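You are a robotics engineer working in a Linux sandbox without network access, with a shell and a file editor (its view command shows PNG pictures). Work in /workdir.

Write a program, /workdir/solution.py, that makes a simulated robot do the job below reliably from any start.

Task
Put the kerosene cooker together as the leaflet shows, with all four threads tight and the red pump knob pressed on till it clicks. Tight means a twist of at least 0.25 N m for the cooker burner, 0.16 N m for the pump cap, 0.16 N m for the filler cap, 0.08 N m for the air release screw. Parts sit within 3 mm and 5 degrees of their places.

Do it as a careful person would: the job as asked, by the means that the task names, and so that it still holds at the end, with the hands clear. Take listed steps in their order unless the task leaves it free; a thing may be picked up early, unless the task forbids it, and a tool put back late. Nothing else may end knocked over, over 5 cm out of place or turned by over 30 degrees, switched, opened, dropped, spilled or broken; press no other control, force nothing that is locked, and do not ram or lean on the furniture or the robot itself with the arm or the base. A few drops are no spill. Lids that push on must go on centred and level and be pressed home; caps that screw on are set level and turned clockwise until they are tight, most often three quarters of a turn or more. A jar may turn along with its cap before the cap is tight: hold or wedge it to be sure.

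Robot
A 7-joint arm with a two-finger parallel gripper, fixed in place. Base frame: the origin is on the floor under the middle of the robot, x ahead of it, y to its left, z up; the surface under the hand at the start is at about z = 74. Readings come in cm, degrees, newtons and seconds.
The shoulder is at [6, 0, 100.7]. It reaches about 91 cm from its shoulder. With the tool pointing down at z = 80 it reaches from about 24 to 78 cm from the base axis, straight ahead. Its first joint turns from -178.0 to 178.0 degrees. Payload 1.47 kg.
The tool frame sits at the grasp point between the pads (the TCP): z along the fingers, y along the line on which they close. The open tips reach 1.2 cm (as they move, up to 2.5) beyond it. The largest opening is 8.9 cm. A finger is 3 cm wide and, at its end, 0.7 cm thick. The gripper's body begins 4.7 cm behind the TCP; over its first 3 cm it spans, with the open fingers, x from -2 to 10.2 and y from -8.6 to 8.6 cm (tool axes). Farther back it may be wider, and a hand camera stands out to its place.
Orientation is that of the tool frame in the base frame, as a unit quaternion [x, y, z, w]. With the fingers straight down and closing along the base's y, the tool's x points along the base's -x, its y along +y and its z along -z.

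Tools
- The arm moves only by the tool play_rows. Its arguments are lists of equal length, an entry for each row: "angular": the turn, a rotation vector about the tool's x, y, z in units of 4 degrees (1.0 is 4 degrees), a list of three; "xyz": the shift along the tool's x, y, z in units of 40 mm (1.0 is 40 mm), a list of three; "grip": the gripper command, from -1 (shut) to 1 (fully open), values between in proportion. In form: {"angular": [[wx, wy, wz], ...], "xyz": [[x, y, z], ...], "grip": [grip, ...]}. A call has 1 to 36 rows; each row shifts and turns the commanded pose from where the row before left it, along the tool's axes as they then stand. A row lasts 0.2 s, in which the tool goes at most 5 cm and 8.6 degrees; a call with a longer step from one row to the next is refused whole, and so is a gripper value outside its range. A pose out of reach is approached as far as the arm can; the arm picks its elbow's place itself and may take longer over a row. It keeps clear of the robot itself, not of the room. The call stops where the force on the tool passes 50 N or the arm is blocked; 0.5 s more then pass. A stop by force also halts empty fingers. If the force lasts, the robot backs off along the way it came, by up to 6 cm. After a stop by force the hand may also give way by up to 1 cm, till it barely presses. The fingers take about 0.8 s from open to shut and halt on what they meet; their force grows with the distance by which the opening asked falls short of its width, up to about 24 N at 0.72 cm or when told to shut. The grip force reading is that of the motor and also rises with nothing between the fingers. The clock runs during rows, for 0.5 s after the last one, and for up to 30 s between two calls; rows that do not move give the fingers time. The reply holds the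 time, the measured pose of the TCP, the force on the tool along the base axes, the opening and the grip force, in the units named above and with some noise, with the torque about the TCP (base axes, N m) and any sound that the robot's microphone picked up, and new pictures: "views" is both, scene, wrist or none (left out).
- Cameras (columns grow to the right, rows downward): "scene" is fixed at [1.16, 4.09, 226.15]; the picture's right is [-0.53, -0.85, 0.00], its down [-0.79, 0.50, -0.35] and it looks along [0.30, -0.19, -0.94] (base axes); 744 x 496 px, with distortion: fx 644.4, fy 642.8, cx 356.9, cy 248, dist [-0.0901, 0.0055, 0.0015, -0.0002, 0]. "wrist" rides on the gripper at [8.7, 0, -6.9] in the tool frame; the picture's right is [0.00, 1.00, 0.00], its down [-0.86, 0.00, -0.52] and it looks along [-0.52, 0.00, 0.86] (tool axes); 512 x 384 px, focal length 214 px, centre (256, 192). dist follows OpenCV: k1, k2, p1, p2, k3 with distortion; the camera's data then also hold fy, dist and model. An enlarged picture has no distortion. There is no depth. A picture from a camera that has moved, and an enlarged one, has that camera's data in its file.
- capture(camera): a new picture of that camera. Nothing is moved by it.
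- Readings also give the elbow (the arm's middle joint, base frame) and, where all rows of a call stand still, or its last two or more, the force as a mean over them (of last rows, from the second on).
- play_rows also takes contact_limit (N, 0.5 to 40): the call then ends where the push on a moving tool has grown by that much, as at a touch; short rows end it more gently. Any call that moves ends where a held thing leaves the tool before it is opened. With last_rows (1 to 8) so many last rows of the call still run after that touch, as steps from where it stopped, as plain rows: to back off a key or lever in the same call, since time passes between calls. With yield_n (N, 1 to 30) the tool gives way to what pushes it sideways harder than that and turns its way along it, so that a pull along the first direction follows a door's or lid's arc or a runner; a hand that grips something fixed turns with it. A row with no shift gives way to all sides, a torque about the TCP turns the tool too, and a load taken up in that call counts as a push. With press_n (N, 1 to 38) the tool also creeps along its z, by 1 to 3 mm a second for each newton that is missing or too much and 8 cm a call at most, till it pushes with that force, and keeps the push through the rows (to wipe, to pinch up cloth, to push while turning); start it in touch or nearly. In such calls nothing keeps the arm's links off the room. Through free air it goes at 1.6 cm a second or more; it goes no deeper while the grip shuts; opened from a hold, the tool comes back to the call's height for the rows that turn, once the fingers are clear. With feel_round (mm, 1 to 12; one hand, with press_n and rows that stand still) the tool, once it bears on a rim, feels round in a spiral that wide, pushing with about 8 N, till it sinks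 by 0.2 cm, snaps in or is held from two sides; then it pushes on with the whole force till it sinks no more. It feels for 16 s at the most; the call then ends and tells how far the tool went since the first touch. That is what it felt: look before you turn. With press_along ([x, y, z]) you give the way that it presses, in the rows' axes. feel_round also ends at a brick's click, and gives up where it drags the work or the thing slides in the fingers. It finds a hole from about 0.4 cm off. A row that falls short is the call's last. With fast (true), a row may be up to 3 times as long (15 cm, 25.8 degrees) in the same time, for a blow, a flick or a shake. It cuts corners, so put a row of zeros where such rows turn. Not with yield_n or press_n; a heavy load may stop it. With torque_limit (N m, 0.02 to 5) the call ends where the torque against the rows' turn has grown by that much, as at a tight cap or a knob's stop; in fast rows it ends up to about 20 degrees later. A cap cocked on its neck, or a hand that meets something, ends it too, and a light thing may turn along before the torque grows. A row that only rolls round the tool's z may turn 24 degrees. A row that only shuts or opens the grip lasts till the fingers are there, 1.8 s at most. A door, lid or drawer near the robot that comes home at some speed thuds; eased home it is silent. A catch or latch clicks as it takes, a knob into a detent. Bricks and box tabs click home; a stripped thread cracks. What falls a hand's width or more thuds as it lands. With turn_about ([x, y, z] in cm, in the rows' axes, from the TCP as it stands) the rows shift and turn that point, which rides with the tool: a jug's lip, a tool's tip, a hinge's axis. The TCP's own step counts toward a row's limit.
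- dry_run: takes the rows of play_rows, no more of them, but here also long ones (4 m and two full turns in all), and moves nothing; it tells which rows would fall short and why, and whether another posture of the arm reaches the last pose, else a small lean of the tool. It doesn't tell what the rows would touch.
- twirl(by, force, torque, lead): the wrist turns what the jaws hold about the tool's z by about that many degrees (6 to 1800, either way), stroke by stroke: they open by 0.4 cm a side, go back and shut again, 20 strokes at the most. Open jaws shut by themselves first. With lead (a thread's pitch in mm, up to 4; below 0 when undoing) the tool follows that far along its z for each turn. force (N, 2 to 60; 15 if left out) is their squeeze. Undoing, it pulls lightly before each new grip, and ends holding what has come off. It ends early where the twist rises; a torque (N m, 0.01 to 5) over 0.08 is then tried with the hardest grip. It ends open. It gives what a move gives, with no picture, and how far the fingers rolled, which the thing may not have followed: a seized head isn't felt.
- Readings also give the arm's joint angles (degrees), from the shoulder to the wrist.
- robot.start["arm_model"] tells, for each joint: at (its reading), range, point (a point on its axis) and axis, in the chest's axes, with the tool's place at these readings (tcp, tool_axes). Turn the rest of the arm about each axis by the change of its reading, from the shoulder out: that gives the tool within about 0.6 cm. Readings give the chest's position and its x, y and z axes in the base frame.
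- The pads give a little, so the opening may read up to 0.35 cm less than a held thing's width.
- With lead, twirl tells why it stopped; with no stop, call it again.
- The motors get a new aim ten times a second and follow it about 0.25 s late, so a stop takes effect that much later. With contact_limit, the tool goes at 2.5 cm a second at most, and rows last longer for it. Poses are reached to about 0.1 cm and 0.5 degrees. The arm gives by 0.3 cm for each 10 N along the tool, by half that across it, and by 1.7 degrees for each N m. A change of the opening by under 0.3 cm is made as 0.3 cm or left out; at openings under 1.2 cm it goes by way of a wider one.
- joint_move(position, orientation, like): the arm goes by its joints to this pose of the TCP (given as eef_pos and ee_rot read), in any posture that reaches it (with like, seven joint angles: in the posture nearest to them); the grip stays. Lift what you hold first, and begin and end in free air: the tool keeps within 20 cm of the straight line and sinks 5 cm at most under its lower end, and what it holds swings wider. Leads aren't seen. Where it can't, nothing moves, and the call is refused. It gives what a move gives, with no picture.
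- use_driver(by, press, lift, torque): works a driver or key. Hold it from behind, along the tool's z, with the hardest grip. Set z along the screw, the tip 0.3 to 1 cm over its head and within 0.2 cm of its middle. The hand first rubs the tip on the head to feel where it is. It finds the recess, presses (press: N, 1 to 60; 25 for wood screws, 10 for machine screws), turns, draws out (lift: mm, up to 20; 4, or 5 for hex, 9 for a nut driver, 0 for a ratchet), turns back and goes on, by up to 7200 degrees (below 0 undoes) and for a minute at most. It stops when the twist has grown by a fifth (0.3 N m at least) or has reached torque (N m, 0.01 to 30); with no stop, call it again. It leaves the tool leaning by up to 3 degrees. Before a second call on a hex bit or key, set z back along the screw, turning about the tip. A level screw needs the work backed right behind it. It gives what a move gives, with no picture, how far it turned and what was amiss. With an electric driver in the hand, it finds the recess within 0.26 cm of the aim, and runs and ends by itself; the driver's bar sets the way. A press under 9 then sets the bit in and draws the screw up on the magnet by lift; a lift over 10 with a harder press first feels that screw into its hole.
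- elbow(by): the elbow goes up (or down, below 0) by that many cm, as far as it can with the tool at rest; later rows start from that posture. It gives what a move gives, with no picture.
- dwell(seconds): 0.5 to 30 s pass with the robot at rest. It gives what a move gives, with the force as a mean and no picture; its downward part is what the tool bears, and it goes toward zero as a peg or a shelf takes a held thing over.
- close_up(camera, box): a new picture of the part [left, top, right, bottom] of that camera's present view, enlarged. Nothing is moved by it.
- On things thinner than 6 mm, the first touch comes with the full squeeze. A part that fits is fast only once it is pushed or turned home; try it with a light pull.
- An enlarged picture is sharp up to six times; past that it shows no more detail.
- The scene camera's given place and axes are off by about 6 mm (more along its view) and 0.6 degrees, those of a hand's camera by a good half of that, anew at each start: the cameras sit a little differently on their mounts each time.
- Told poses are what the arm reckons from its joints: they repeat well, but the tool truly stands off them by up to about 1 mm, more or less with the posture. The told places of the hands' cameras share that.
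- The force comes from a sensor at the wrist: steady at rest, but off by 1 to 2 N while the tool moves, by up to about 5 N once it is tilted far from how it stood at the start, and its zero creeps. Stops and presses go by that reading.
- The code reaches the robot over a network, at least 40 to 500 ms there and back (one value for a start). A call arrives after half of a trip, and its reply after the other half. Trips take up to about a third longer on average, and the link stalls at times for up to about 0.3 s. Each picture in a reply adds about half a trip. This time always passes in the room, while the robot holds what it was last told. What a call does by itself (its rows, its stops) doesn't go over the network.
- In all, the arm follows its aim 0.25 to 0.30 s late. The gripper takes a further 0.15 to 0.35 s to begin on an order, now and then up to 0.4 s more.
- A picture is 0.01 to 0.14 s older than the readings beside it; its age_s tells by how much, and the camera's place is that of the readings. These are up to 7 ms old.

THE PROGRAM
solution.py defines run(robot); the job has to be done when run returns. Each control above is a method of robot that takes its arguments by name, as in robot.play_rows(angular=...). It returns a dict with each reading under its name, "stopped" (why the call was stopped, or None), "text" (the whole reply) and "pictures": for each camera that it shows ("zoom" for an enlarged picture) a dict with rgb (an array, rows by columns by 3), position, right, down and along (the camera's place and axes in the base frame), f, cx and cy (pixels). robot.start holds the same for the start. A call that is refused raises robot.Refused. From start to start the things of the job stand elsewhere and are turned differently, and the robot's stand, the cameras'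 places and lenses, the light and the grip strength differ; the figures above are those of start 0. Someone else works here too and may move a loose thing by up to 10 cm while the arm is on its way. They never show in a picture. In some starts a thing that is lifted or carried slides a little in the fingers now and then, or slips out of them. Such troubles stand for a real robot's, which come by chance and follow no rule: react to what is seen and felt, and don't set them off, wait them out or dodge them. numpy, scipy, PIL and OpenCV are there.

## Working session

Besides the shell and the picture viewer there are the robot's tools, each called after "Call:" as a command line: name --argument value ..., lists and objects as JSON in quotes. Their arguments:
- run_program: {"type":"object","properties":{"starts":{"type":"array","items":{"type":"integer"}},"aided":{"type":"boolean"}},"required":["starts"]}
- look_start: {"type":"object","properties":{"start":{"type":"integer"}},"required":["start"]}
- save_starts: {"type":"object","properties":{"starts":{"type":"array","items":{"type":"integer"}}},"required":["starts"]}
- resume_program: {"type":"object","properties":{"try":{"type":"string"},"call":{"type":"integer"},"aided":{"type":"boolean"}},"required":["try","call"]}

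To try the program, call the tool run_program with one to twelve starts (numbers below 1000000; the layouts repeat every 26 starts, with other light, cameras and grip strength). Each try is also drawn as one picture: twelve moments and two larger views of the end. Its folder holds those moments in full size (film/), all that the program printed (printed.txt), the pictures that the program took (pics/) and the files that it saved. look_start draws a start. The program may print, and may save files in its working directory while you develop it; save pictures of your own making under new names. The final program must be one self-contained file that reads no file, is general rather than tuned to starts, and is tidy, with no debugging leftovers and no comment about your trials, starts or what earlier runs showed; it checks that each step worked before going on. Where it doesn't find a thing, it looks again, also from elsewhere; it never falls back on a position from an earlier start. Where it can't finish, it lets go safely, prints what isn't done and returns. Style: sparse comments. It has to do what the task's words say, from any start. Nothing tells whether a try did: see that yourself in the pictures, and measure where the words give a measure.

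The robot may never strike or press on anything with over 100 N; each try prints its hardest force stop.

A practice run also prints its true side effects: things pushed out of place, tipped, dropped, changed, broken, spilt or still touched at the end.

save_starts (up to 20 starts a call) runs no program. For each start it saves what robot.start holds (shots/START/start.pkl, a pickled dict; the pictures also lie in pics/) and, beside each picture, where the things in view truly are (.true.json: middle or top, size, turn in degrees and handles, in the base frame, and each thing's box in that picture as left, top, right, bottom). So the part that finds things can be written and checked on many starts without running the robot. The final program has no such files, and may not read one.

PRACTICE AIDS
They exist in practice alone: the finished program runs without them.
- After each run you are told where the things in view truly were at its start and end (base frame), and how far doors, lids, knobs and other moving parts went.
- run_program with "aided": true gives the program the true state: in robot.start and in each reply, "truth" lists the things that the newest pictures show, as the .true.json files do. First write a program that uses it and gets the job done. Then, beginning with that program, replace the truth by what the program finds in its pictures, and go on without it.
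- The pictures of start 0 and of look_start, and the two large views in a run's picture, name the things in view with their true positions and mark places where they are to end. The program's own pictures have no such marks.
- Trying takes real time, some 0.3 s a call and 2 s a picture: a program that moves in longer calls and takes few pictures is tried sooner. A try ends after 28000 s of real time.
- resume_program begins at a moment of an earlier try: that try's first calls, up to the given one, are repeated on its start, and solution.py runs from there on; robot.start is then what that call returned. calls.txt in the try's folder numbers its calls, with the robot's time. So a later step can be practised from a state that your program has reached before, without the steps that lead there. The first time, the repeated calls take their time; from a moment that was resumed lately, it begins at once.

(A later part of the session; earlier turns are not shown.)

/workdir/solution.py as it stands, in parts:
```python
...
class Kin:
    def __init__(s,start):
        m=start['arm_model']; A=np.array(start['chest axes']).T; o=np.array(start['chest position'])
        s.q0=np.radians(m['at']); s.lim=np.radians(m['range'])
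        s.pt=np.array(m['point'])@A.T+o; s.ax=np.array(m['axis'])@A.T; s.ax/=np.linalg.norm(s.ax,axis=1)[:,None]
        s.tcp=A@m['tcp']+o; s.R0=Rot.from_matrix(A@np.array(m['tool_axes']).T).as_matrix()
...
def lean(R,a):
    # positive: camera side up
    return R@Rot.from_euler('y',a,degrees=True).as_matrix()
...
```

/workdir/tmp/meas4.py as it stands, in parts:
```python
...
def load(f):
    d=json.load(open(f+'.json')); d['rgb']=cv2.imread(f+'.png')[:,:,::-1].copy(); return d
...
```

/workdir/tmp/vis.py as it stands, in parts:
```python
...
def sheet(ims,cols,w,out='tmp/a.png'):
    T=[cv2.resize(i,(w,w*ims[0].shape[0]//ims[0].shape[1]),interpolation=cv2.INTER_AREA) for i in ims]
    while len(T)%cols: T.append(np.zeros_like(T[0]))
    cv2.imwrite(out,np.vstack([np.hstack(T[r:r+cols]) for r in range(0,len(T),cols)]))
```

View /workdir/tmp/m1.png

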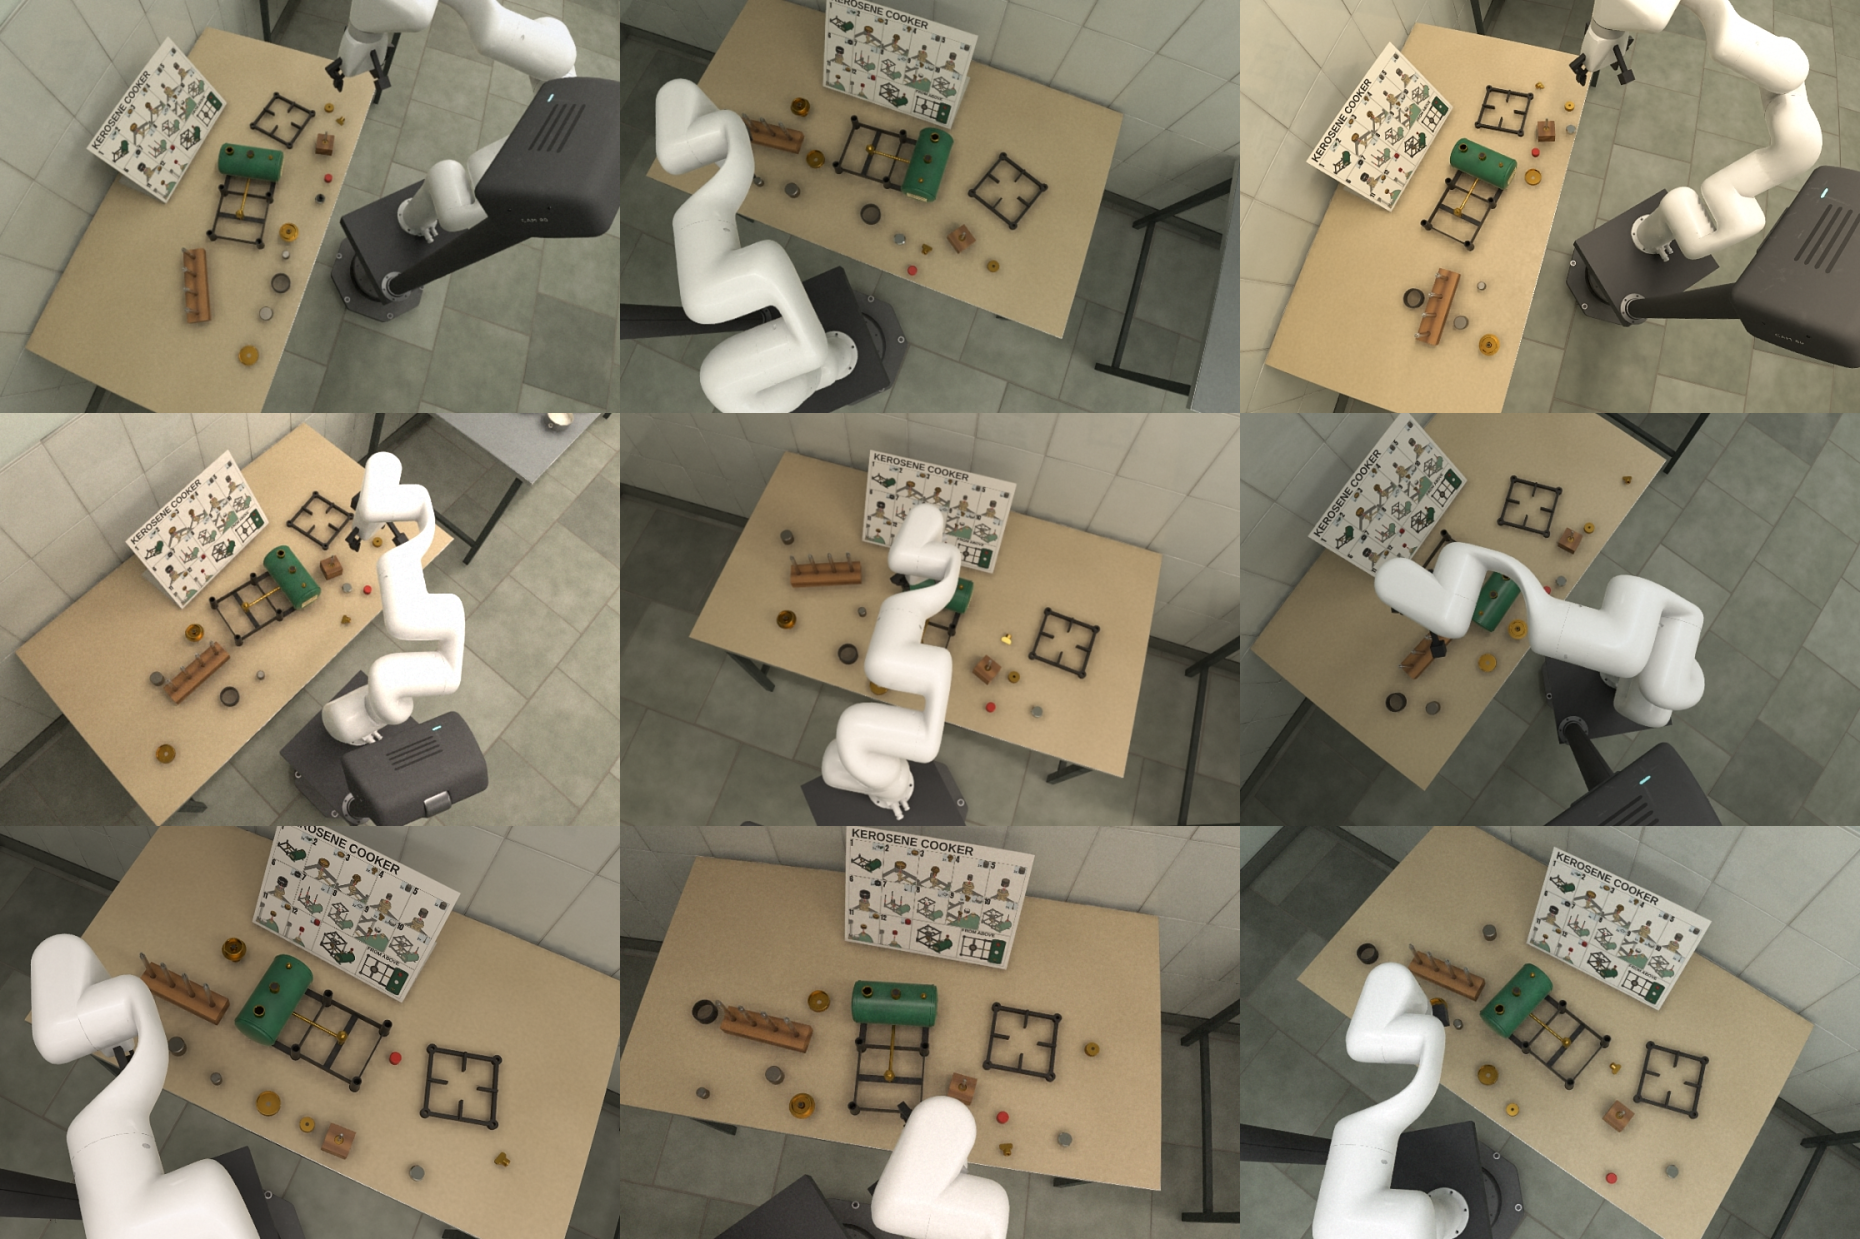

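```bash
cd /workdir
python3 - <<'E'
import pickle,numpy as np
from scipy.spatial.transform import Rotation as Rot
for s in range(0,26,4):
    d=pickle.load(open(f'shots/{s}/start.pkl','rb')); w=d['pictures']['wrist']; m=d['arm_model']; C=np.array(d['chest axes']).T
    R=C@np.array(m['tool_axes']).T; p=np.array(d['eef_pos'])
    print(np.round(R.T@(w['position']-p),3),np.round(R.T@w['along'],4),np.round(R.T@w['right'],4))
L=pickle.load(open('runs/007_start4/log.pkl','rb'))[9:]
X=np.array([np.r_[l[2].T@(l[3]['position']-l[1]),l[2].T@l[3]['along'],l[2].T@l[3]['right']] for l in L]); print(X.mean(0).round(4),X.std(0).round(4))
E
mkdir -p src; cat > src/a_geometry.py <<'E'
"""Puts the kerosene cooker together in the order of its leaflet. Units: cm, degrees, N."""
import itertools

import cv2
import numpy as np
from scipy import ndimage
from scipy.optimize import least_squares
from scipy.spatial.transform import Rotation

TABLE = 74.0
UP = np.array([0.0, 0.0, 1.0])


class Trouble(Exception):
    """A step did not work out."""


# ---------------------------------------------------------------- geometry

def turn(axis, degrees):
    c, s = np.cos(np.radians(degrees)), np.sin(np.radians(degrees))
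    i, j = {'x': (1, 2), 'y': (2, 0), 'z': (0, 1)}[axis]
    R = np.eye(3)
    R[i, i], R[i, j], R[j, i], R[j, j] = c, -s, s, c
    return R


def pose(position=(0, 0, 0), R=None):
    T = np.eye(4)
    T[:3, 3] = position
    if R is not None:
        T[:3, :3] = R
    return T


def twist(x):
    """The pose of a shift x[:3] and a rotation vector x[3:]."""
    return pose(x[:3], cv2.Rodrigues(np.radians(np.asarray(x[3:6], float)))[0])


def inverse(T):
    return pose(-T[:3, :3].T @ T[:3, 3], T[:3, :3].T)


def apply(T, points):
    return np.asarray(points, float) @ T[:3, :3].T + T[:3, 3]


def raised(T, height):
    return pose(height * UP) @ T


def standing(x, y, yaw=0.0):
    return pose([x, y, TABLE], turn('z', yaw))


def heading(vector):
    return np.degrees(np.arctan2(vector[1], vector[0]))


def wrap(degrees):
    return (degrees + 180) % 360 - 180


def unit(vector):
    return vector / np.maximum(np.linalg.norm(vector, axis=-1, keepdims=True), 1e-9)


def tilt(T):
    return np.degrees(np.arccos(np.clip(T[2, 2], -1, 1)))


def apart(A, B):
    return np.linalg.norm(A[:2, 3] - B[:2, 3])


def hand_axes(yaw, lean=0.0):
    """Fingers down, the camera's side towards yaw and lifted by lean."""
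    return turn('z', yaw) @ turn('x', 180) @ turn('y', lean)


def hand_angles(T):
    yaw = heading(T[:3, 1]) + 90
    z = turn('z', -yaw) @ T[:3, 2]
    return yaw, np.degrees(np.arctan2(z[0], -z[2]))


def circle(radius, z, x=0.0, y=0.0):
    t = np.linspace(0, 2 * np.pi, int(np.clip(30 * radius, 24, 60)), endpoint=False)
    return np.c_[x + radius * np.cos(t), y + radius * np.sin(t), z + 0 * t, -np.sin(t), np.cos(t), 0 * t]


def lines(corners, gap=0.15, closed=False):
    corners = np.array(corners, float)
    samples = []
    for a, b in zip(corners, np.roll(corners, -1, 0) if closed else corners[1:]):
        n = max(1, int(np.linalg.norm(b - a) / gap))
        samples += [np.r_[a + (b - a) * (i + 0.5) / n, unit(b - a)] for i in range(n)]
    return np.array(samples)


def polygon(radius, z, sides, first):
    return lines([turn('z', first + 360 * i / sides) @ [radius, 0, z] for i in range(sides)], closed=True)


def tube(outer, low, high, inner=-1e3):
    return pose([0, 0, -(low + high) / 2]), 'tube', (inner, outer, (high - low) / 2)


def box(low, high):
    low, high = np.array(low, float), np.array(high, float)
    return pose(-(low + high) / 2), 'box', np.abs(high - low) / 2


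class Shape:
    """Sharp edges and round flanks to match with pictures, and solids that hide or obstruct."""

    def __init__(self, edges=(), solids=(), flanks=()):
        self.edges = np.vstack([np.zeros((0, 6)), *edges])
        self.solids = list(solids)
        self.flanks = [f if len(f) == 4 else (np.eye(4), *f) for f in flanks]

    def __add__(self, other):
        return Shape([self.edges, other.edges], self.solids + other.solids, self.flanks + other.flanks)

    def at(self, T):
        edges = np.c_[apply(T, self.edges[:, :3]), self.edges[:, 3:] @ T[:3, :3].T]
        return Shape([edges], [(S @ inverse(T), kind, size) for S, kind, size in self.solids],
                     [(T @ F, *size) for F, *size in self.flanks])

    def distance(self, points):
        nearest = np.full(np.shape(points)[:-1], np.inf)
        for S, kind, size in self.solids:
            q = apply(S, points)
            if kind == 'box':
                d = np.abs(q) - size
            else:
                r = np.hypot(q[..., 0], q[..., 1])
                d = np.stack([np.maximum(size[0] - r, r - size[1]), np.abs(q[..., 2]) - size[2]], -1)
            nearest = np.minimum(nearest, np.linalg.norm(np.maximum(d, 0), axis=-1) + np.minimum(d.max(-1), 0))
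        return nearest

    def hides(self, points, eye):
        steps = np.r_[0.12, 0.22, 0.35, np.arange(0.5, 3, 0.18), np.arange(3, 16, 0.45)]
        return (self.distance(points[:, None] + unit(eye - points)[:, None] * steps[:, None]) < -0.025).any(1)

    def outline(self, eye):
        """Points and tangents of the edges that face the eye."""
        edges = [self.edges]
        for F, radius, low, high in self.flanks:
            e = apply(inverse(F), eye)
            spread = np.degrees(np.arccos(min(1, radius / np.hypot(e[0], e[1]))))
            for side in (-spread, spread):
                R = turn('z', heading(e) + side)
                edges.append(lines(apply(F, [R @ [radius, 0, low], R @ [radius, 0, high]]),
                                   max(0.12, (high - low) / 25)))
        edges = np.vstack(edges)
        return edges[~self.hides(edges[:, :3], eye)]


def revolved(circles, tubes, flanks=()):
    return Shape([circle(*c) for c in circles], [tube(*t) for t in tubes], flanks)


def fourfold(shape):
    return sum((shape.at(pose(R=turn('z', a))) for a in (90, 180, 270)), shape)


def finger_tip(opening):
    """How far the tips stand beyond the TCP: they swing on links 5.5 cm long."""
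    return np.sqrt(5.5 ** 2 - (opening / 2 - 0.9) ** 2) - 3.0


def gripper(opening):
    tip, y = finger_tip(opening), opening / 2
    solids = [box([-2.2, -5.2, -16], [2.2, 5.2, -4.5])]
    for s in (-1, 1):
        solids += [box([-1.6, s * (y - 0.03), tip - 4], [1.6, s * (y + 1.0), tip + 0.1]),
                   box([-1.7, s * (y + 0.3), tip - 5], [1.7, s * (y + 1.8), tip - 2]),
                   box([-1.7, s * max(0, y - 1), -9], [1.7, s * (y + 4.4), tip - 4.2])]
    return Shape(solids=solids)


def hand_balls(opening):
    """Balls (x, y, z, radius) that wrap the hand, in the tool's frame."""
    tip, y = finger_tip(opening), opening / 2
    balls = [(9.5, 0, -8.1, 2.3), (7, 0, -10.8, 1.2), (5, 0, -13, 1.5), (-3.9, 0, -10.2, 2), (-3.9, 0, -13, 2),
             (0, 0, -17, 4.3), (0, 0, -21, 4.8), (0, 0, -25, 5)]
    balls += [(0, b, z, r) for b in (-2.9, 0, 2.9) for z, r in ((-6.8, 2.3), (-10, 2.8), (-13.5, 3.4))]
    for s in (-1, 1):
        balls += [(x, s * (y + r), tip - back, r) for x in (-1.15, -0.4, 0.4, 1.15)
                  for back, r in ((0.35, 0.37), (1.1, 0.42), (2, 0.5), (3, 0.6))]
        balls += [(x, s * (y + 0.9), tip - 4.5, 1.2) for x in (-0.6, 0.6)]
        balls += [(0, s * (y + 1.8), tip - 6.3, 1.6), (0, s * (3.6 + 0.8 * y), -7.3, 1.6)]
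    return np.array(balls, float)

E
cat > src/b_things.py <<'E'

# ---------------------------------------------------------------- the things, each with its foot at the origin

CUP = revolved([(2.69, 1.4), (2.49, 1.4), (0.54, 0.28)], [(2.69, 0, 1.4, 2.49), (2.69, 0, 0.28, 0.54)],
               [(2.7, 0.2, 1.3)])
BURNER = revolved([(0.6, 5.68), (2.9, 4.3), (2.05, 5.8), (2.26, 5.8)],
                  [(2.3, 4.3, 5.8, 2.0), (2.9, 4.1, 4.3), (0.6, 4.3, 5.68), (1.1, 0, 4.1)])
INNER_CAP = revolved([(1.0, 2.5), (1.2, 2.3)], [(1.2, 0, 2.3), (1.0, 0, 2.5)], [(1.2, 0.2, 2.2)])
OUTER_CAP = revolved([(1.7, 3.17), (1.9, 2.97)], [(1.9, 0, 2.97), (1.7, 0, 3.17)], [(1.9, 0.2, 2.9)])
WIND_RING = revolved([(2.78, 2.6), (2.38, 2.6)], [(2.78, 0, 2.6, 2.38)], [(2.78, 0.2, 2.5)])
FILLER_CAP = revolved([(1.4, 1.6), (1.6, 1.4)], [(1.6, 0, 1.4), (1.4, 0, 1.6)])
PUMP_CAP = revolved([(0.41, 1.45), (1.56, 1.45)], [(1.56, 0, 1.45, 0.41)])
KNOB = revolved([(1.1, 1.9), (1.3, 1.7), (1.3, 0.05)], [(1.3, 0, 1.7), (1.1, 0, 1.9)], [(1.3, 0.2, 1.6)])
LEG = revolved([(0.2, 14.1), (0.6, 12.8)], [(0.6, 0, 12.8), (0.4, 12.8, 13.7)],
               [(0.6, 0.5, 12.6), (0.4, 12.9, 13.6)])
PLUNGER = revolved([(0.21, 9.8), (0.85, 3.2)], [(0.85, 0, 3.2), (0.3, 3.2, 9.7)], [(0.3, 3.6, 9.5)])

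PAN_SUPPORT = fourfold(Shape(
    [circle(0.46, 1.4, 7.5, 7.5), circle(1.08, 1.4, 7.5, 7.5)]
    + [lines([(x, s * 0.6, 1.4), (x, s * 6.2, 1.4)], 0.5) for x in (7.1, 7.9) for s in (-1, 1)]
    + [lines([(7.9, -0.25, 2), (3.4, -0.25, 2), (3.4, 0.25, 2), (7.9, 0.25, 2)], 0.4)],
    [box([7.1, -7.5, 0], [7.9, 7.5, 1.42]), box([3.4, -0.25, 0.6], [7.9, 0.25, 2])]
) + revolved([], [(1.08, 0, 1.4, 0.46)]).at(pose([7.5, 7.5, 0])))

WING = [(0.82, 1.16), (1.42, 1.6), (1.48, 1.75), (1.48, 2.25), (1.38, 2.49), (1.15, 2.58)]
AIR_SCREW = Shape(
    [circle(0.84, 0), circle(0.42, 0), circle(0.84, 1.1)]
    + [lines([(x, y, z) for x, z in WING] + [(-x, y, z) for x, z in WING[::-1]], 0.1) for y in (-0.25, 0.25)],
    [tube(0.84, 0, 1.1), box([-1.45, -0.25, 1.62], [1.45, 0.25, 2.45]), box([-1.1, -0.25, 1.35], [1.1, 0.25, 2.57]),
     box([-0.8, -0.25, 1], [0.8, 0.25, 2])], [(0.85, 0.05, 1.05)])
SCREW_LYING = pose([0, 0, 0.72], turn('x', 112)) @ pose([0, 0, -1.3])

LEG_HOLES = (-8.0, -2.667, 2.667, 8.0)
HOLDER = Shape([lines([(-10.5, -3, 3.6), (10.5, -3, 3.6), (10.5, 3, 3.6), (-10.5, 3, 3.6)], 0.5, True)],
               [box([-10.5, -3, 0], [10.5, 3, 3.6])])
BLOCK = Shape([lines([(-2.8, -2.8, 4), (2.8, -2.8, 4), (2.8, 2.8, 4), (-2.8, 2.8, 4)], 0.3, True), circle(0.95, 4)],
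              [box([-2.8, -2.8, 0], [2.8, 2.8, 4])])
LEAFLET = Shape(solids=[box([-0.2, -21, 0], [0.5, 21, 29.7])]).at(pose(R=turn('y', 30))) \
    + Shape(solids=[box([0, -21, 0], [18, 21, 1]), box([7, -21, 0], [16, 21, 12])])

# The body's origin is under the burner's stud; x runs to the tank, y to the pump's end of it.
SOCKETS = [(-7.5, -7.5), (-7.5, 7.5), (7.5, -7.5), (7.5, 7.5)]
VALVE, FILLER, PUMP = (17.2, -6.63), (17.2, -0.43), (17.2, 5.97)
STUD = Shape([circle(0.39, 6.87), polygon(1.3, 5.2, 6, 30)], [tube(0.45, 5.2, 6.8), tube(1.12, 0, 5.2)])
SOCKET = revolved([(1.05, 5.13), (0.82, 5.13)], [(1.05, 0, 5.13)])
VALVE_STUD = revolved([(0.2, 12.2)], [(0.25, 11, 12.15), (0.65, 10, 11)], [(0.25, 11.3, 12.1)])
FILLER_NECK = revolved([(1.0, 12.1)], [(1.0, 10, 12.1)])
PUMP_NECK = revolved([(1.2, 12.2), (1.04, 12.2)], [(1.2, 10, 12.2)])
FRAME = Shape(solids=[tube(5.1, -9.7, 9.7)]).at(pose([17.2, 0, 5.5], turn('x', 90))) \
    + fourfold(Shape(solids=[box([7.2, -7.5, 0], [7.8, 7.5, 2.6])])) \
    + Shape(solids=[box([0, -0.4, 2.5], [13, 0.4, 4]), box([-0.9, -7.5, 0], [0.9, 7.5, 1]),
                    box([7.5, -8, 0], [22, 8, 1])])
FITTINGS = [(STUD, (0, 0, 6)), (VALVE_STUD, (*VALVE, 12)), (FILLER_NECK, (*FILLER, 12)), (PUMP_NECK, (*PUMP, 12))] \
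    + [(SOCKET, (*s, 5)) for s in SOCKETS]
BODY = sum((shape.at(pose([x, y, 0])) for shape, (x, y, _) in FITTINGS), FRAME)

E
cat > src/c_pictures.py <<'E'

# ---------------------------------------------------------------- pictures

class Picture:
    """A pinhole picture. mount corrects the told camera; hand is what of the robot may be in the way."""

    def __init__(self, data, mount=np.zeros(6), hand=Shape()):
        self.rgb, self.f = data['rgb'], data['f']
        self.centre = np.array([data['cx'], data['cy']]) - 0.5
        if 'dist' in data:
            K = np.array([[self.f, 0, self.centre[0]], [0, data['fy'], self.centre[1]], [0, 0, 1]])
            square = K.copy()
            square[1, 1] = self.f
            self.rgb = cv2.undistort(self.rgb, K, np.array(data['dist'], float), None, square)
        axes = np.array([data['right'], data['down'], data['along']]).T
        self.told = pose(data['position'], Rotation.from_matrix(axes).as_matrix())
        self.camera = self.told @ twist(mount)
        self.hand = hand
        self.tone = np.sqrt(self.rgb.astype(np.float32) + 4)
        self.fields = {}

    @property
    def eye(self):
        return self.camera[:3, 3]

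    def project(self, points):
        q = (points - self.eye) @ self.camera[:3, :3]
        return self.f * q[..., :2] / np.maximum(q[..., 2:], 0.1) + self.centre

    def scale(self, point):
        """Pixels to a centimetre at that point."""
        return self.f / np.linalg.norm(point - self.eye)

    def frames(self, points, margin=3):
        uv = self.project(points)
        return ((uv >= margin) & (uv <= np.array(self.rgb.shape[1::-1]) - 1 - margin)).all(-1)

    def outline(self, shape, T, others=Shape()):
        """The shape's edge samples, in its own frame, that this picture shows."""
        edges = shape.outline(apply(inverse(T), self.eye))
        edges = edges[self.frames(apply(T, edges[:, :3]))]
        return edges[~(self.hand + others).hides(apply(T, edges[:, :3]), self.eye)]

    def normals(self, points, tangents):
        t = unit(self.project(points + 0.01 * tangents) - self.project(points))
        return np.stack([t[..., 1], -t[..., 0]], -1)

    def field(self, shrink):
        """Edge directions as doubled angles, of length near 1 on any clear edge."""
        if shrink not in self.fields:
            small = cv2.resize(self.tone, None, fx=1 / shrink, fy=1 / shrink, interpolation=cv2.INTER_AREA)
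            small = cv2.GaussianBlur(small, (0, 0), 0.9 if shrink == 1 else 0.6)
            gx, gy = cv2.Sobel(small, -1, 1, 0) / 8, cv2.Sobel(small, -1, 0, 1) / 8
            power = (gx * gx + gy * gy).sum(2)
            power += max(0.1 ** 2, 3 * np.percentile(power, 40)) + 0.15 * cv2.dilate(power, np.ones((3, 3)))
            self.fields[shrink] = np.dstack([(gx * gx - gy * gy).sum(2) / power, 2 * (gx * gy).sum(2) / power])
        return self.fields[shrink]

    def agreement(self, points, tangents, shifts, grain):
        """For each shift of the samples, the sum of how well they run along edges."""
        shrink = int(2 ** np.clip(np.round(np.log2(grain * self.scale(points.mean(0)))), 0, 4))
        n = self.normals(points, tangents)
        wanted = np.c_[n[:, 0] ** 2 - n[:, 1] ** 2, 2 * n[:, 0] * n[:, 1]].astype(np.float32)
        R = self.camera[:3, :3]
        q = ((points - self.eye) @ R).astype(np.float32) + (shifts @ R).astype(np.float32)[:, None]
        uv = q[..., :2] * (np.float32(self.f / shrink) / q[..., 2:])
        uv += ((self.centre + 0.5) / shrink - 0.5).astype(np.float32)
        return np.einsum('mnk,nk->m', cv2.remap(self.field(shrink), uv, None, cv2.INTER_LINEAR), wanted)

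    def edges_near(self, points, tangents, reach):
        """The strongest edge across each sample: its pixel, the normal there, and a weight."""
        scale = self.scale(points.mean(0))
        reach = max(1.5, reach * scale)
        uv, n = self.project(points), self.normals(points, tangents)
        offsets = np.arange(-reach - 1.5, reach + 1.6, 0.5)
        across = (uv[:, None] + offsets[:, None] * n[:, None]).astype(np.float32)
        smooth = cv2.GaussianBlur(self.tone, (0, 0), max(0.8, 0.012 * scale))
        profile = cv2.remap(smooth, across, None, cv2.INTER_LINEAR, borderMode=cv2.BORDER_REPLICATE)
        slope = np.linalg.norm(profile[:, 2:] - profile[:, :-2], axis=2)
        a, b, c, offsets = slope[:, :-2], slope[:, 1:-1], slope[:, 2:], offsets[2:-2]
        peaks = np.where((b > a) & (b >= c), b * np.exp(-(offsets / reach) ** 2), 0)
        best = np.arange(len(uv)), peaks.argmax(1)
        found = offsets[best[1]] + 0.25 * (a[best] - c[best]) / np.minimum(a[best] - 2 * b[best] + c[best], -1e-6)
        return uv + found[:, None] * n, n / scale, np.clip(peaks[best] / 0.25 - 0.2, 0, 1)


class Match:
    """Fits a shape to pictures. It may shift and turn by span, along and about the axes of pivot."""

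    def __init__(self, pictures, shape, T, span, pivot=None, others=Shape()):
        self.pictures, self.shape, self.others = pictures, shape, others
        self.pivot = pose(T[:3, 3]) if pivot is None else pivot
        self.rest = inverse(self.pivot) @ T
        self.span = np.array(span, float)
        self.x = np.zeros(6)
        self.score = 0.0

    def placed(self, x):
        return self.pivot @ twist(x) @ self.rest

    @property
    def pose(self):
        return self.placed(self.x)

    def sights(self, x):
        sights = [(p, p.outline(self.shape, self.placed(x), self.others)) for p in self.pictures]
        return [(p, edges) for p, edges in sights if len(edges) >= 8]

    def rate(self, sights, x, shifts, grain):
        T = self.placed(x)
        total = np.zeros(len(shifts))
        for p, edges in sights:
            total += p.agreement(apply(T, edges[:, :3]), edges[:, 3:] @ T[:3, :3].T,
                                 shifts @ self.pivot[:3, :3].T, grain)
        return total / max(20, sum(len(edges) for _, edges in sights))

    def search(self, grain=0.08, fine=0.03):
        """Coarse to fine over the whole span, following up the few best places."""
        lever = np.sqrt((apply(self.rest, self.shape.edges[:, :3]) ** 2).sum(1).mean())
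        steps = np.r_[1, 1, 1, np.full(3, np.degrees(1 / lever))]
        while np.prod(2 * np.ceil(self.span / steps / grain) + 1) > 40000:
            grain *= 1.2
        starts, counts = [self.x], np.ceil(self.span / steps / grain)
        while True:
            axes = [np.arange(-n, n + 1) * s * grain for n, s in zip(counts, steps)]
            shifts = np.array(list(itertools.product(*axes[:3])))
            found = []
            for start in starts:
                sights, seen_at = self.sights(start), start
                for angles in itertools.product(*axes[3:]):
                    x = start + np.r_[0, 0, 0, angles]
                    if np.abs(x - seen_at).max() > 20:
                        sights, seen_at = self.sights(x), x
                    scores = np.concatenate([self.rate(sights, x, part, grain)
                                             for part in np.array_split(shifts, 1 + len(shifts) // 4000)])
                    found += [(scores[i], x + np.r_[shifts[i], 0, 0, 0]) for i in np.argsort(-scores)[:40]]
            found.sort(key=lambda f: -f[0])
            starts = []
            for _, x in found[:400]:
                if len(starts) < 4 and all(np.abs((x - s) / steps).max() > 2.1 * grain for s in starts):
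                    starts.append(x)
            if grain <= fine:
                self.score, self.x = found[0]
                return self
            grain, counts = grain / 2, np.where(self.span > 0, [2, 2, 2, 1, 1, 1], 0)

    def refine(self, mount=None, reaches=(0.08, 0.05, 0.035)):
        """Least squares on the edges; with mount, the camera's seat is fitted too and returned."""
        free = self.span > 0
        count = free.sum()

        def spread(v):
            x = self.x.copy()
            x[free] = v[:count]
            if mount is not None:
                for p in self.pictures:
                    p.camera = p.told @ twist(v[count:])
            return x

        v = np.r_[self.x[free], [] if mount is None else mount]
        loose = np.r_[self.span[free], [] if mount is None else np.ones(6)]
        for reach in reaches:
            T = self.pose
            pairs = [(p, e[:, :3], *p.edges_near(apply(T, e[:, :3]), e[:, 3:] @ T[:3, :3].T, reach))
                     for p, e in self.sights(self.x)]

            def misfit(v):
                T = self.placed(spread(v))
                return np.concatenate([((p.project(apply(T, e)) - uv) * n).sum(1) * w for p, e, uv, n, w in pairs]
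                                      + [0.02 * v / loose])

            v = least_squares(misfit, v, loss='cauchy', f_scale=0.4 * reach, x_scale=loose, max_nfev=15).x
            self.x = spread(v)
        self.score = self.rate(self.sights(self.x), self.x, np.zeros((1, 3)), 0.03)[0]
        return self if mount is None else v[count:]


def locate(pictures, shape, T, span, pivot=None, others=Shape()):
    return Match(pictures, shape, T, span, pivot, others).search().refine()


def calibrate(pictures, body):
    """The hand camera's true seat and the body's pose, from close-ups of the body's fittings."""
    pairs = []
    for p, (shape, spot) in pictures:
        match = Match([p], shape, body @ pose([spot[0], spot[1], 0]), [2.2, 2.2, 0, 0, 0, 0]).search()
        if match.score > 0.4:
            pairs.append((p, spot, p.project(apply(match.pose, [0, 0, spot[2]]))))

    def misfit(v):
        T = body @ twist([v[0], v[1], 0, 0, 0, v[2]])
        errors = []
        for p, spot, uv in pairs:
            p.camera = p.told @ twist(v[3:])
            errors += list((p.project(apply(T, spot)) - uv) / p.scale(apply(T, spot)))
        return np.r_[errors, 0.05 * v[3:]]

    v = least_squares(misfit, np.zeros(9), loss='soft_l1', f_scale=0.1).x
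    v = least_squares(misfit, v, loss='cauchy', f_scale=0.05).x
    good = np.hypot(*misfit(v)[:-6].reshape(-1, 2).T) < 0.2
    if good.sum() < 8:
        raise Trouble('the fittings of the body were not made out')
    match = Match([p for (p, _, _), ok in zip(pairs, good) if ok], BODY, body @ twist([v[0], v[1], 0, 0, 0, v[2]]),
                  [1, 1, 0, 0, 0, 3])
    mount = match.refine(v[3:], (0.12, 0.08, 0.05, 0.035))
    return mount, match.pose

E
cat > tmp/t1.py <<'E'
import pickle,time
exec(open('src/a_geometry.py').read()+open('src/b_things.py').read()+open('src/c_pictures.py').read())
import sys; sys.path.insert(0,'tmp'); from vis import sheet
def overlay(m,p,k=1):
    im=cv2.resize(p.rgb[:,:,::-1],None,fx=k,fy=k).copy(); T=m.pose
    for u in p.project(apply(T,p.outline(m.shape,T,m.others)[:,:3])): cv2.circle(im,tuple(np.round((u+.5)*k-.5).astype(int)),1,(255,255,0),-1)
    return im
L=pickle.load(open('runs/006_start4/log.pkl','rb'))
names={'riser':0,'valve':1,'fill':2,'pump':3,'s0':4,'s1':5,'s2':6,'s3':7}
body=standing(49.1,-1.7,-85)@pose([-6.78,.14,0])
pics=[(Picture(l[3],hand=gripper(8.9).at(pose(l[1],l[2]))),FITTINGS[names[l[0]]]) for l in L if l[0]!='all']
t=time.time(); h,B=calibrate(pics,body); print(np.round(h,3),np.round(B[:3,3],2),heading(B[:3,0]),time.time()-t)
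for n,i in names.items():
    sh,sp=FITTINGS[i]; ps=[p for p,f in pics if f is FITTINGS[i]]
    for p in ps: p.camera=p.told@twist(h)
    m=Match(ps,sh,B@pose([sp[0],sp[1],0]),[.3,.3,.3,0,0,0],pivot=B@pose([sp[0],sp[1],0])).refine(); print(n,np.round(m.x[:3],3),round(m.score,2))
L=pickle.load(open('runs/007_start4/log.pkl','rb')); ims=[]
for n,sh,T,sp in (('cooker burner',BURNER,standing(63.7,37.2),0),('spirit cup',CUP,standing(51.7,44.7),0),('wind ring',WIND_RING,standing(38.3,31.7),0),('inner burner cap',INNER_CAP,standing(30.2,31.3),0),('outer burner cap',OUTER_CAP,standing(33.8,-3),0),('leg',LEG,raised(standing(49.4,36.1),.6),0),('pump cap',PUMP_CAP,standing(28.8,-21.5),0),('pump plunger',PLUNGER,raised(standing(39.8,-25.6),.6),0),('pump plunger',BLOCK,standing(39.8,-25.6,-123),45),('pump knob',KNOB,standing(32.5,-43.6),0),('filler cap',FILLER_CAP,standing(40.1,-55.8),0),('pan support',PAN_SUPPORT,standing(54.6,-35.5,178),4),('air release screw',AIR_SCREW,standing(38.3,-36.2,-90)@SCREW_LYING,20)):
    ps=[Picture(l[3],h) for l in L if l[0]==n]; t=time.time()
    ms=[locate([p],sh,pose([.5,-.6,0])@T,[1.2,1.2,0,0,0,sp]) for p in ps]; t=(time.time()-t)/3
    m=locate(ps,sh,ms[0].pose,[.2,.2,.2,0,0,2 if sp else 0])
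    print(n,[(np.round(k.pose[:2,3]-m.pose[:2,3],2).tolist(),round(float(k.score),2)) for k in ms],np.round(m.pose[:3,3]-T[:3,3],2),round(m.score,2),round(t,2))
    ims.append(overlay(m,ps[1]))
sheet(ims,5,380)
E
python3 tmp/t1.py
```

```text
[ 8.605 -0.028 -6.966] [-5.173e-01 -4.000e-04  8.559e-01] [-3.e-04  1.e+00  2.e-04]
[ 8.63   0.025 -6.975] [-0.5163 -0.0013  0.8564] [-5.0e-04  1.0e+00  1.1e-03]
[ 8.648  0.032 -6.993] [-5.183e-01 -6.000e-04  8.552e-01] [2.e-04 1.e+00 8.e-04]
[ 8.709e+00 -8.000e-03 -6.971e+00] [-5.182e-01  7.000e-04  8.553e-01] [ 9.e-04  1.e+00 -2.e-04]
[ 8.692  0.05  -6.997] [-5.162e-01  8.000e-04  8.565e-01] [-6.0e-04  1.0e+00 -1.4e-03]
[ 8.721  0.021 -6.999] [-0.5184 -0.001   0.8552] [-1.6e-03  1.0e+00  3.0e-04]
[ 8.691e+00  5.000e-03 -6.979e+00] [-5.175e-01 -5.000e-04  8.557e-01] [0.001  1.     0.0012]
[ 8.6753e+00  4.9000e-03 -6.9941e+00 -5.1730e-01 -2.0000e-04  8.5580e-01
 -3.0000e-04  1.0000e+00  1.0000e-04] [0.0391 0.037  0.015  0.0011 0.0011 0.0006 0.0006 0.     0.0013]
[-0.068  0.068  0.487 -0.071 -0.37  -0.072] [48.65  5.04 74.  ] -85.31446589691235 7.72204065322876
riser [-0.003 -0.006 -0.023] 0.66
valve [-0.006  0.005  0.002] 0.64
fill [ 0.017 -0.004 -0.014] 0.73
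pump [ 0.004  0.006 -0.014] 0.65
s0 [-0.012 -0.003 -0.031] 0.62
s1 [-0.01   0.006 -0.012] 0.58
s2 [ 0.006 -0.009  0.007] 0.65
s3 [ 0.009 -0.001  0.022] 0.64
cooker burner [([0.0, -0.01], 0.71), ([-0.03, 0.11], 0.6), ([-0.02, -0.01], 0.75)] [0.11 0.13 0.06] 0.69 0.07
spirit cup [([0.0, -0.01], 0.79), ([-0.01, 0.01], 0.67), ([-0.01, 0.02], 0.73)] [0.15 0.06 0.01] 0.72 0.05
wind ring [([-0.0, -0.01], 0.79), ([0.04, 0.0], 0.71), ([-0.01, 0.0], 0.76)] [ 0.03  0.09 -0.02] 0.74 0.04
inner burner cap [([-0.01, -0.0], 0.76), ([0.04, 0.02], 0.69), ([-0.01, -0.0], 0.62)] [ 0.05  0.05 -0.02] 0.62 0.03
outer burner cap [([-0.02, 0.01], 0.72), ([0.0, -0.04], 0.72), ([0.0, 0.01], 0.74)] [ 0.08  0.01 -0.05] 0.73 0.05
leg [([0.0, -0.01], 0.69), ([0.01, 0.03], 0.62), ([-0.01, -0.0], 0.77)] [0.1  0.04 0.03] 0.67 0.04
pump cap [([-0.03, 0.01], 0.74), ([-0.01, -0.03], 0.69), ([0.01, 0.01], 0.78)] [ 0.05 -0.06 -0.04] 0.73 0.02
pump plunger [([0.0, 0.01], 0.56), ([-0.0, 0.0], 0.49), ([-0.01, -0.01], 0.57)] [ 0.04  0.03 -0.  ] 0.54 0.04
pump plunger [([0.01, 0.04], 0.71), ([-0.02, -0.05], 0.72), ([-0.02, -0.0], 0.72)] [ 0.06 -0.02 -0.06] 0.71 0.15
pump knob [([-0.01, -0.01], 0.79), ([0.04, -0.01], 0.75), ([-0.0, 0.01], 0.78)] [ 0.06 -0.05  0.01] 0.72 0.03
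filler cap [([-0.02, -0.01], 0.62), ([0.03, 0.01], 0.66), ([0.01, 0.0], 0.62)] [ 0.03 -0.13  0.04] 0.59 0.03
pan support [([-0.03, 0.01], 0.71), ([-0.0, -0.03], 0.67), ([0.01, 0.01], 0.69)] [ 0.05 -0.1  -0.03] 0.68 0.46
air release screw [([0.02, 0.01], 0.66), ([-0.04, -0.04], 0.65), ([-0.02, 0.01], 0.67)] [ 0.07 -0.1  -0.08] 0.64 0.14
```

View /workdir/tmp/a.png

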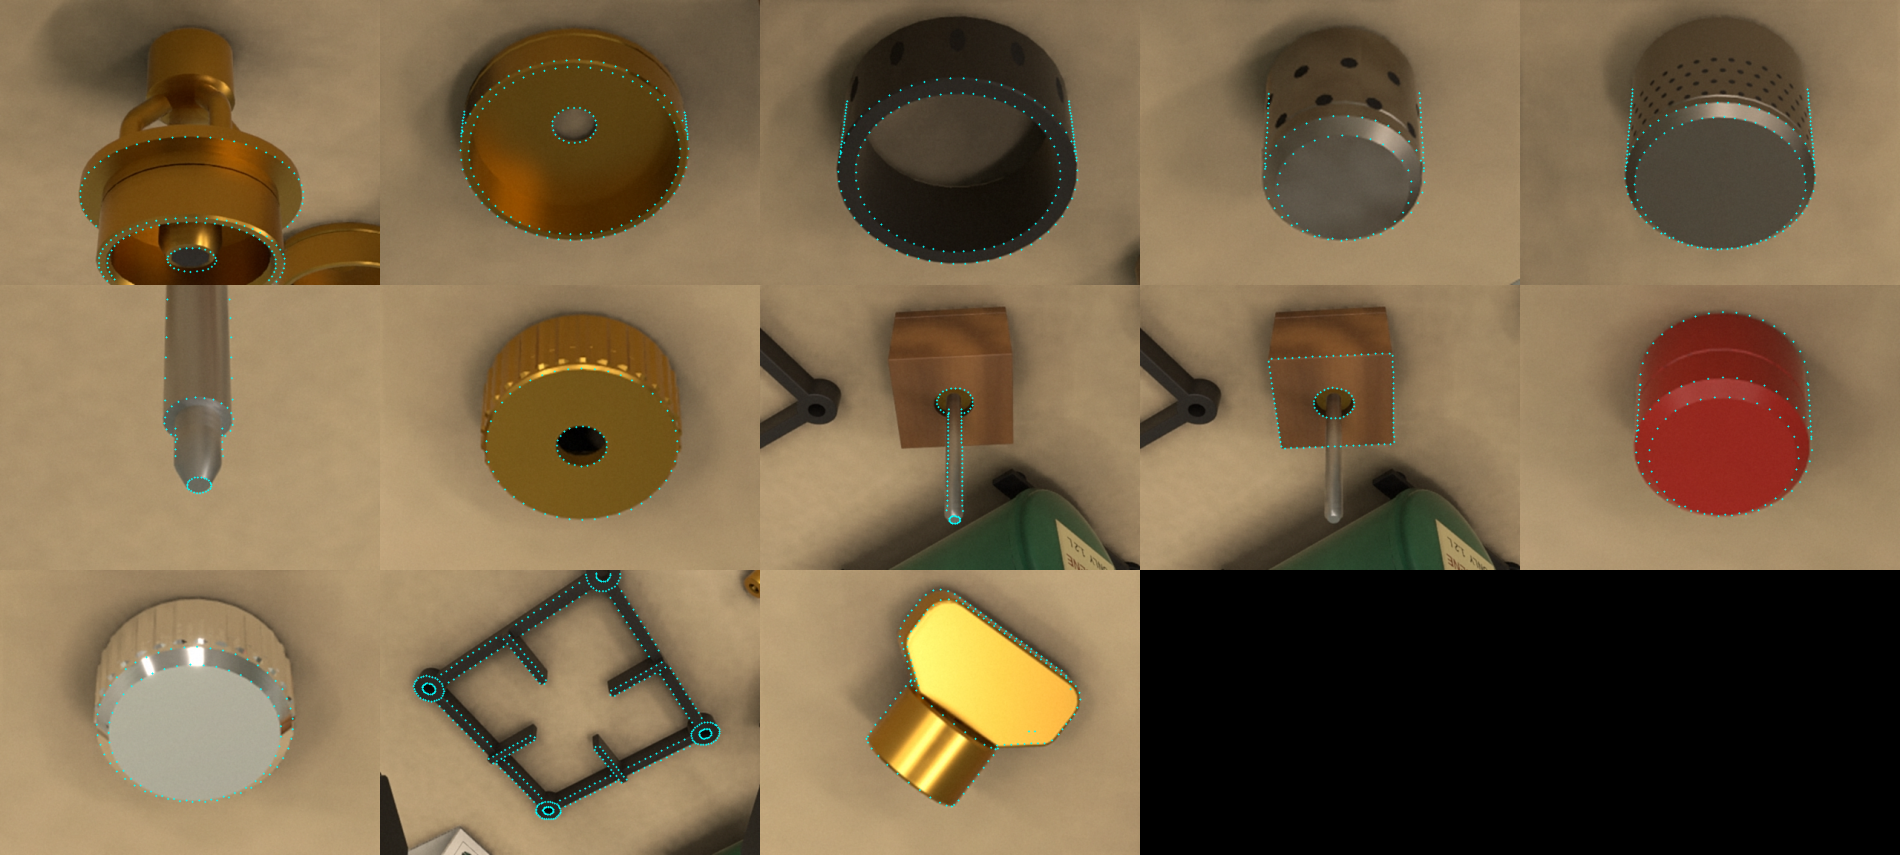

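```bash
cd /workdir; cat > tmp/t2.py <<'E'
import pickle,time
exec(open('src/a_geometry.py').read()+open('src/b_things.py').read()+open('src/c_pictures.py').read())
M=pose([8.675,0,-6.995],np.array([[0,1,0],[-.8558,0,-.5173],[-.5173,0,.8558]]).T)
L=pickle.load(open('runs/007_start4/log.pkl','rb'))[9:]
for l in L[:14]:
    p=Picture(l[3]); T=p.told@inverse(M); print(np.round(l[1],1),round(heading(l[2][:,0])),np.round(T[:3,3]-l[1],2),np.round(np.degrees(Rotation.from_matrix(T[:3,:3]@l[2].T).as_rotvec()),2))
L=pickle.load(open('runs/006_start4/log.pkl','rb'))
for l in L[:12]:
    p=Picture(l[3]); T=p.told@inverse(M); print(np.round(l[1],1),round(heading(l[2][:,0])),np.round(T[:3,3]-l[1],2),np.round(np.degrees(Rotation.from_matrix(T[:3,:3]@l[2].T).as_rotvec()),2))
names={'riser':0,'valve':1,'fill':2,'pump':3,'s0':4,'s1':5,'s2':6,'s3':7}
body=standing(49.1,-1.7,-85)@pose([-6.78,.14,0])
for mode in (0,1):
    pics=[]
    for l in L:
        if l[0]=='all': continue
        p=Picture(l[3],hand=gripper(8.9).at(pose(l[1],l[2])))
        if mode: p.told[:3,3]+=l[1]-(p.told@inverse(M))[:3,3]; p.camera=p.told.copy()
        pics.append((p,FITTINGS[names[l[0]]],l))
    h,B=calibrate([x[:2] for x in pics],body); print(np.round(h,3))
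    for key in sorted({tuple(l[1]) for _,_,l in pics}):
        ps=[p for p,f,l in pics if tuple(l[1])==key]
        for p in ps: p.camera=p.told@twist(h)
        print('  ',np.round(key,1),np.round(Match(ps,BODY,B,[.3,.3,0,0,0,0]).refine().x[:2],3))
E
python3 tmp/t2.py
```

```text
[65.9 33.9 93. ] 123 [ 0.03  0.02 -0.01] [-0.    0.04 -0.02]
[70.2 27.1 82. ] -57 [0.04 0.05 0.  ] [-0.02  0.14  0.03]
[61.8 36.7 92. ] 13 [0.01 0.03 0.02] [-0.06 -0.    0.06]
[54.6 41.8 93. ] 134 [ 0.05 -0.01  0.  ] [-0.03  0.06 -0.04]
[58.8 37.5 92. ] -46 [ 0.02  0.02 -0.02] [-0.01  0.14 -0.01]
[49.9 43.8 92. ] 24 [0.04 0.04 0.03] [-0.01  0.07 -0.07]
[41.1 28.8 93. ] 135 [0.03 0.   0.  ] [-0.04  0.14 -0.04]
[45.3 24.5 92. ] -46 [0.02 0.03 0.  ] [-0.14 -0.   -0.06]
[40.2 31.5 92. ] 174 [ 0.04  0.02 -0.04] [-0.13  0.06  0.04]
[33.3 28.9 93. ] 142 [0.01 0.02 0.  ] [-0.06  0.03 -0.02]
[38.1 25.2 92. ] -38 [0.03 0.05 0.01] [-0.03  0.09 -0.02]
[32.2 31.4 92. ] -178 [ 0.03  0.02 -0.  ] [-0.04  0.09 -0.04]
[52.  33.1 97. ] 130 [0.04 0.01 0.01] [-0.13  0.05 -0.01]
[55.8 28.4 96. ] -50 [0.04 0.03 0.  ] [-0.06  0.02 -0.04]
[44.1  0.  96. ] 0 [ 0.01 -0.01  0.02] [-0.1   0.09 -0.03]
[44.1  0.  96. ] 0 [ 0.01 -0.01  0.02] [-0.1   0.09 -0.03]
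[44.1  0.  96. ] 0 [ 0.01 -0.01  0.03] [-0.1   0.09 -0.03]
[44.1  0.  96. ] 0 [ 0.01 -0.01  0.02] [-0.1   0.09 -0.03]
[44.1  0.  96. ] 0 [ 0.01 -0.01  0.02] [-0.1   0.09 -0.03]
[44.1  0.  96. ] 0 [ 0.01 -0.01  0.02] [-0.1   0.1  -0.03]
[44.1  0.  96. ] 0 [ 0.01 -0.01  0.02] [-0.1   0.09 -0.03]
[44.1  0.  96. ] 0 [ 0.01 -0.01  0.02] [-0.1   0.09 -0.03]
[44.1  0.  96. ] 0 [ 0.01 -0.01  0.02] [-0.1   0.09 -0.03]
[45. -0. 96.] 90 [0.04 0.03 0.  ] [-0.04  0.08  0.  ]
[45. -0. 96.] 90 [0.04 0.03 0.  ] [-0.04  0.09  0.  ]
[45. -0. 96.] 90 [ 0.04  0.03 -0.01] [-0.04  0.09  0.  ]
[-0.068  0.068  0.487 -0.071 -0.37  -0.072]
   [42. -0. 96.] [-0.013  0.006]
   [44.1  0.  96. ] [-0.007 -0.011]
   [45. 14. 96.] [0.    0.022]
   [45. -0. 96.] [ 0.008 -0.001]
   [45. -0. 96.] [ 0.046 -0.004]
   [ 50. -12.  96.] [-0.007 -0.01 ]
   [54. -8. 96.] [0.008 0.002]
   [55.  4. 96.] [-0.008 -0.007]
[-0.038  0.1    0.491  0.003 -0.421 -0.077]
   [42. -0. 96.] [-0.004 -0.001]
   [44.1  0.  96. ] [0.011 0.02 ]
   [45. 14. 96.] [-0.009  0.016]
   [45. -0. 96.] [ 0.005 -0.004]
   [45. -0. 96.] [ 0.011 -0.023]
   [ 50. -12.  96.] [-0.004 -0.017]
   [54. -8. 96.] [-0.002 -0.005]
   [55.  4. 96.] [-0.01   0.006]
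```

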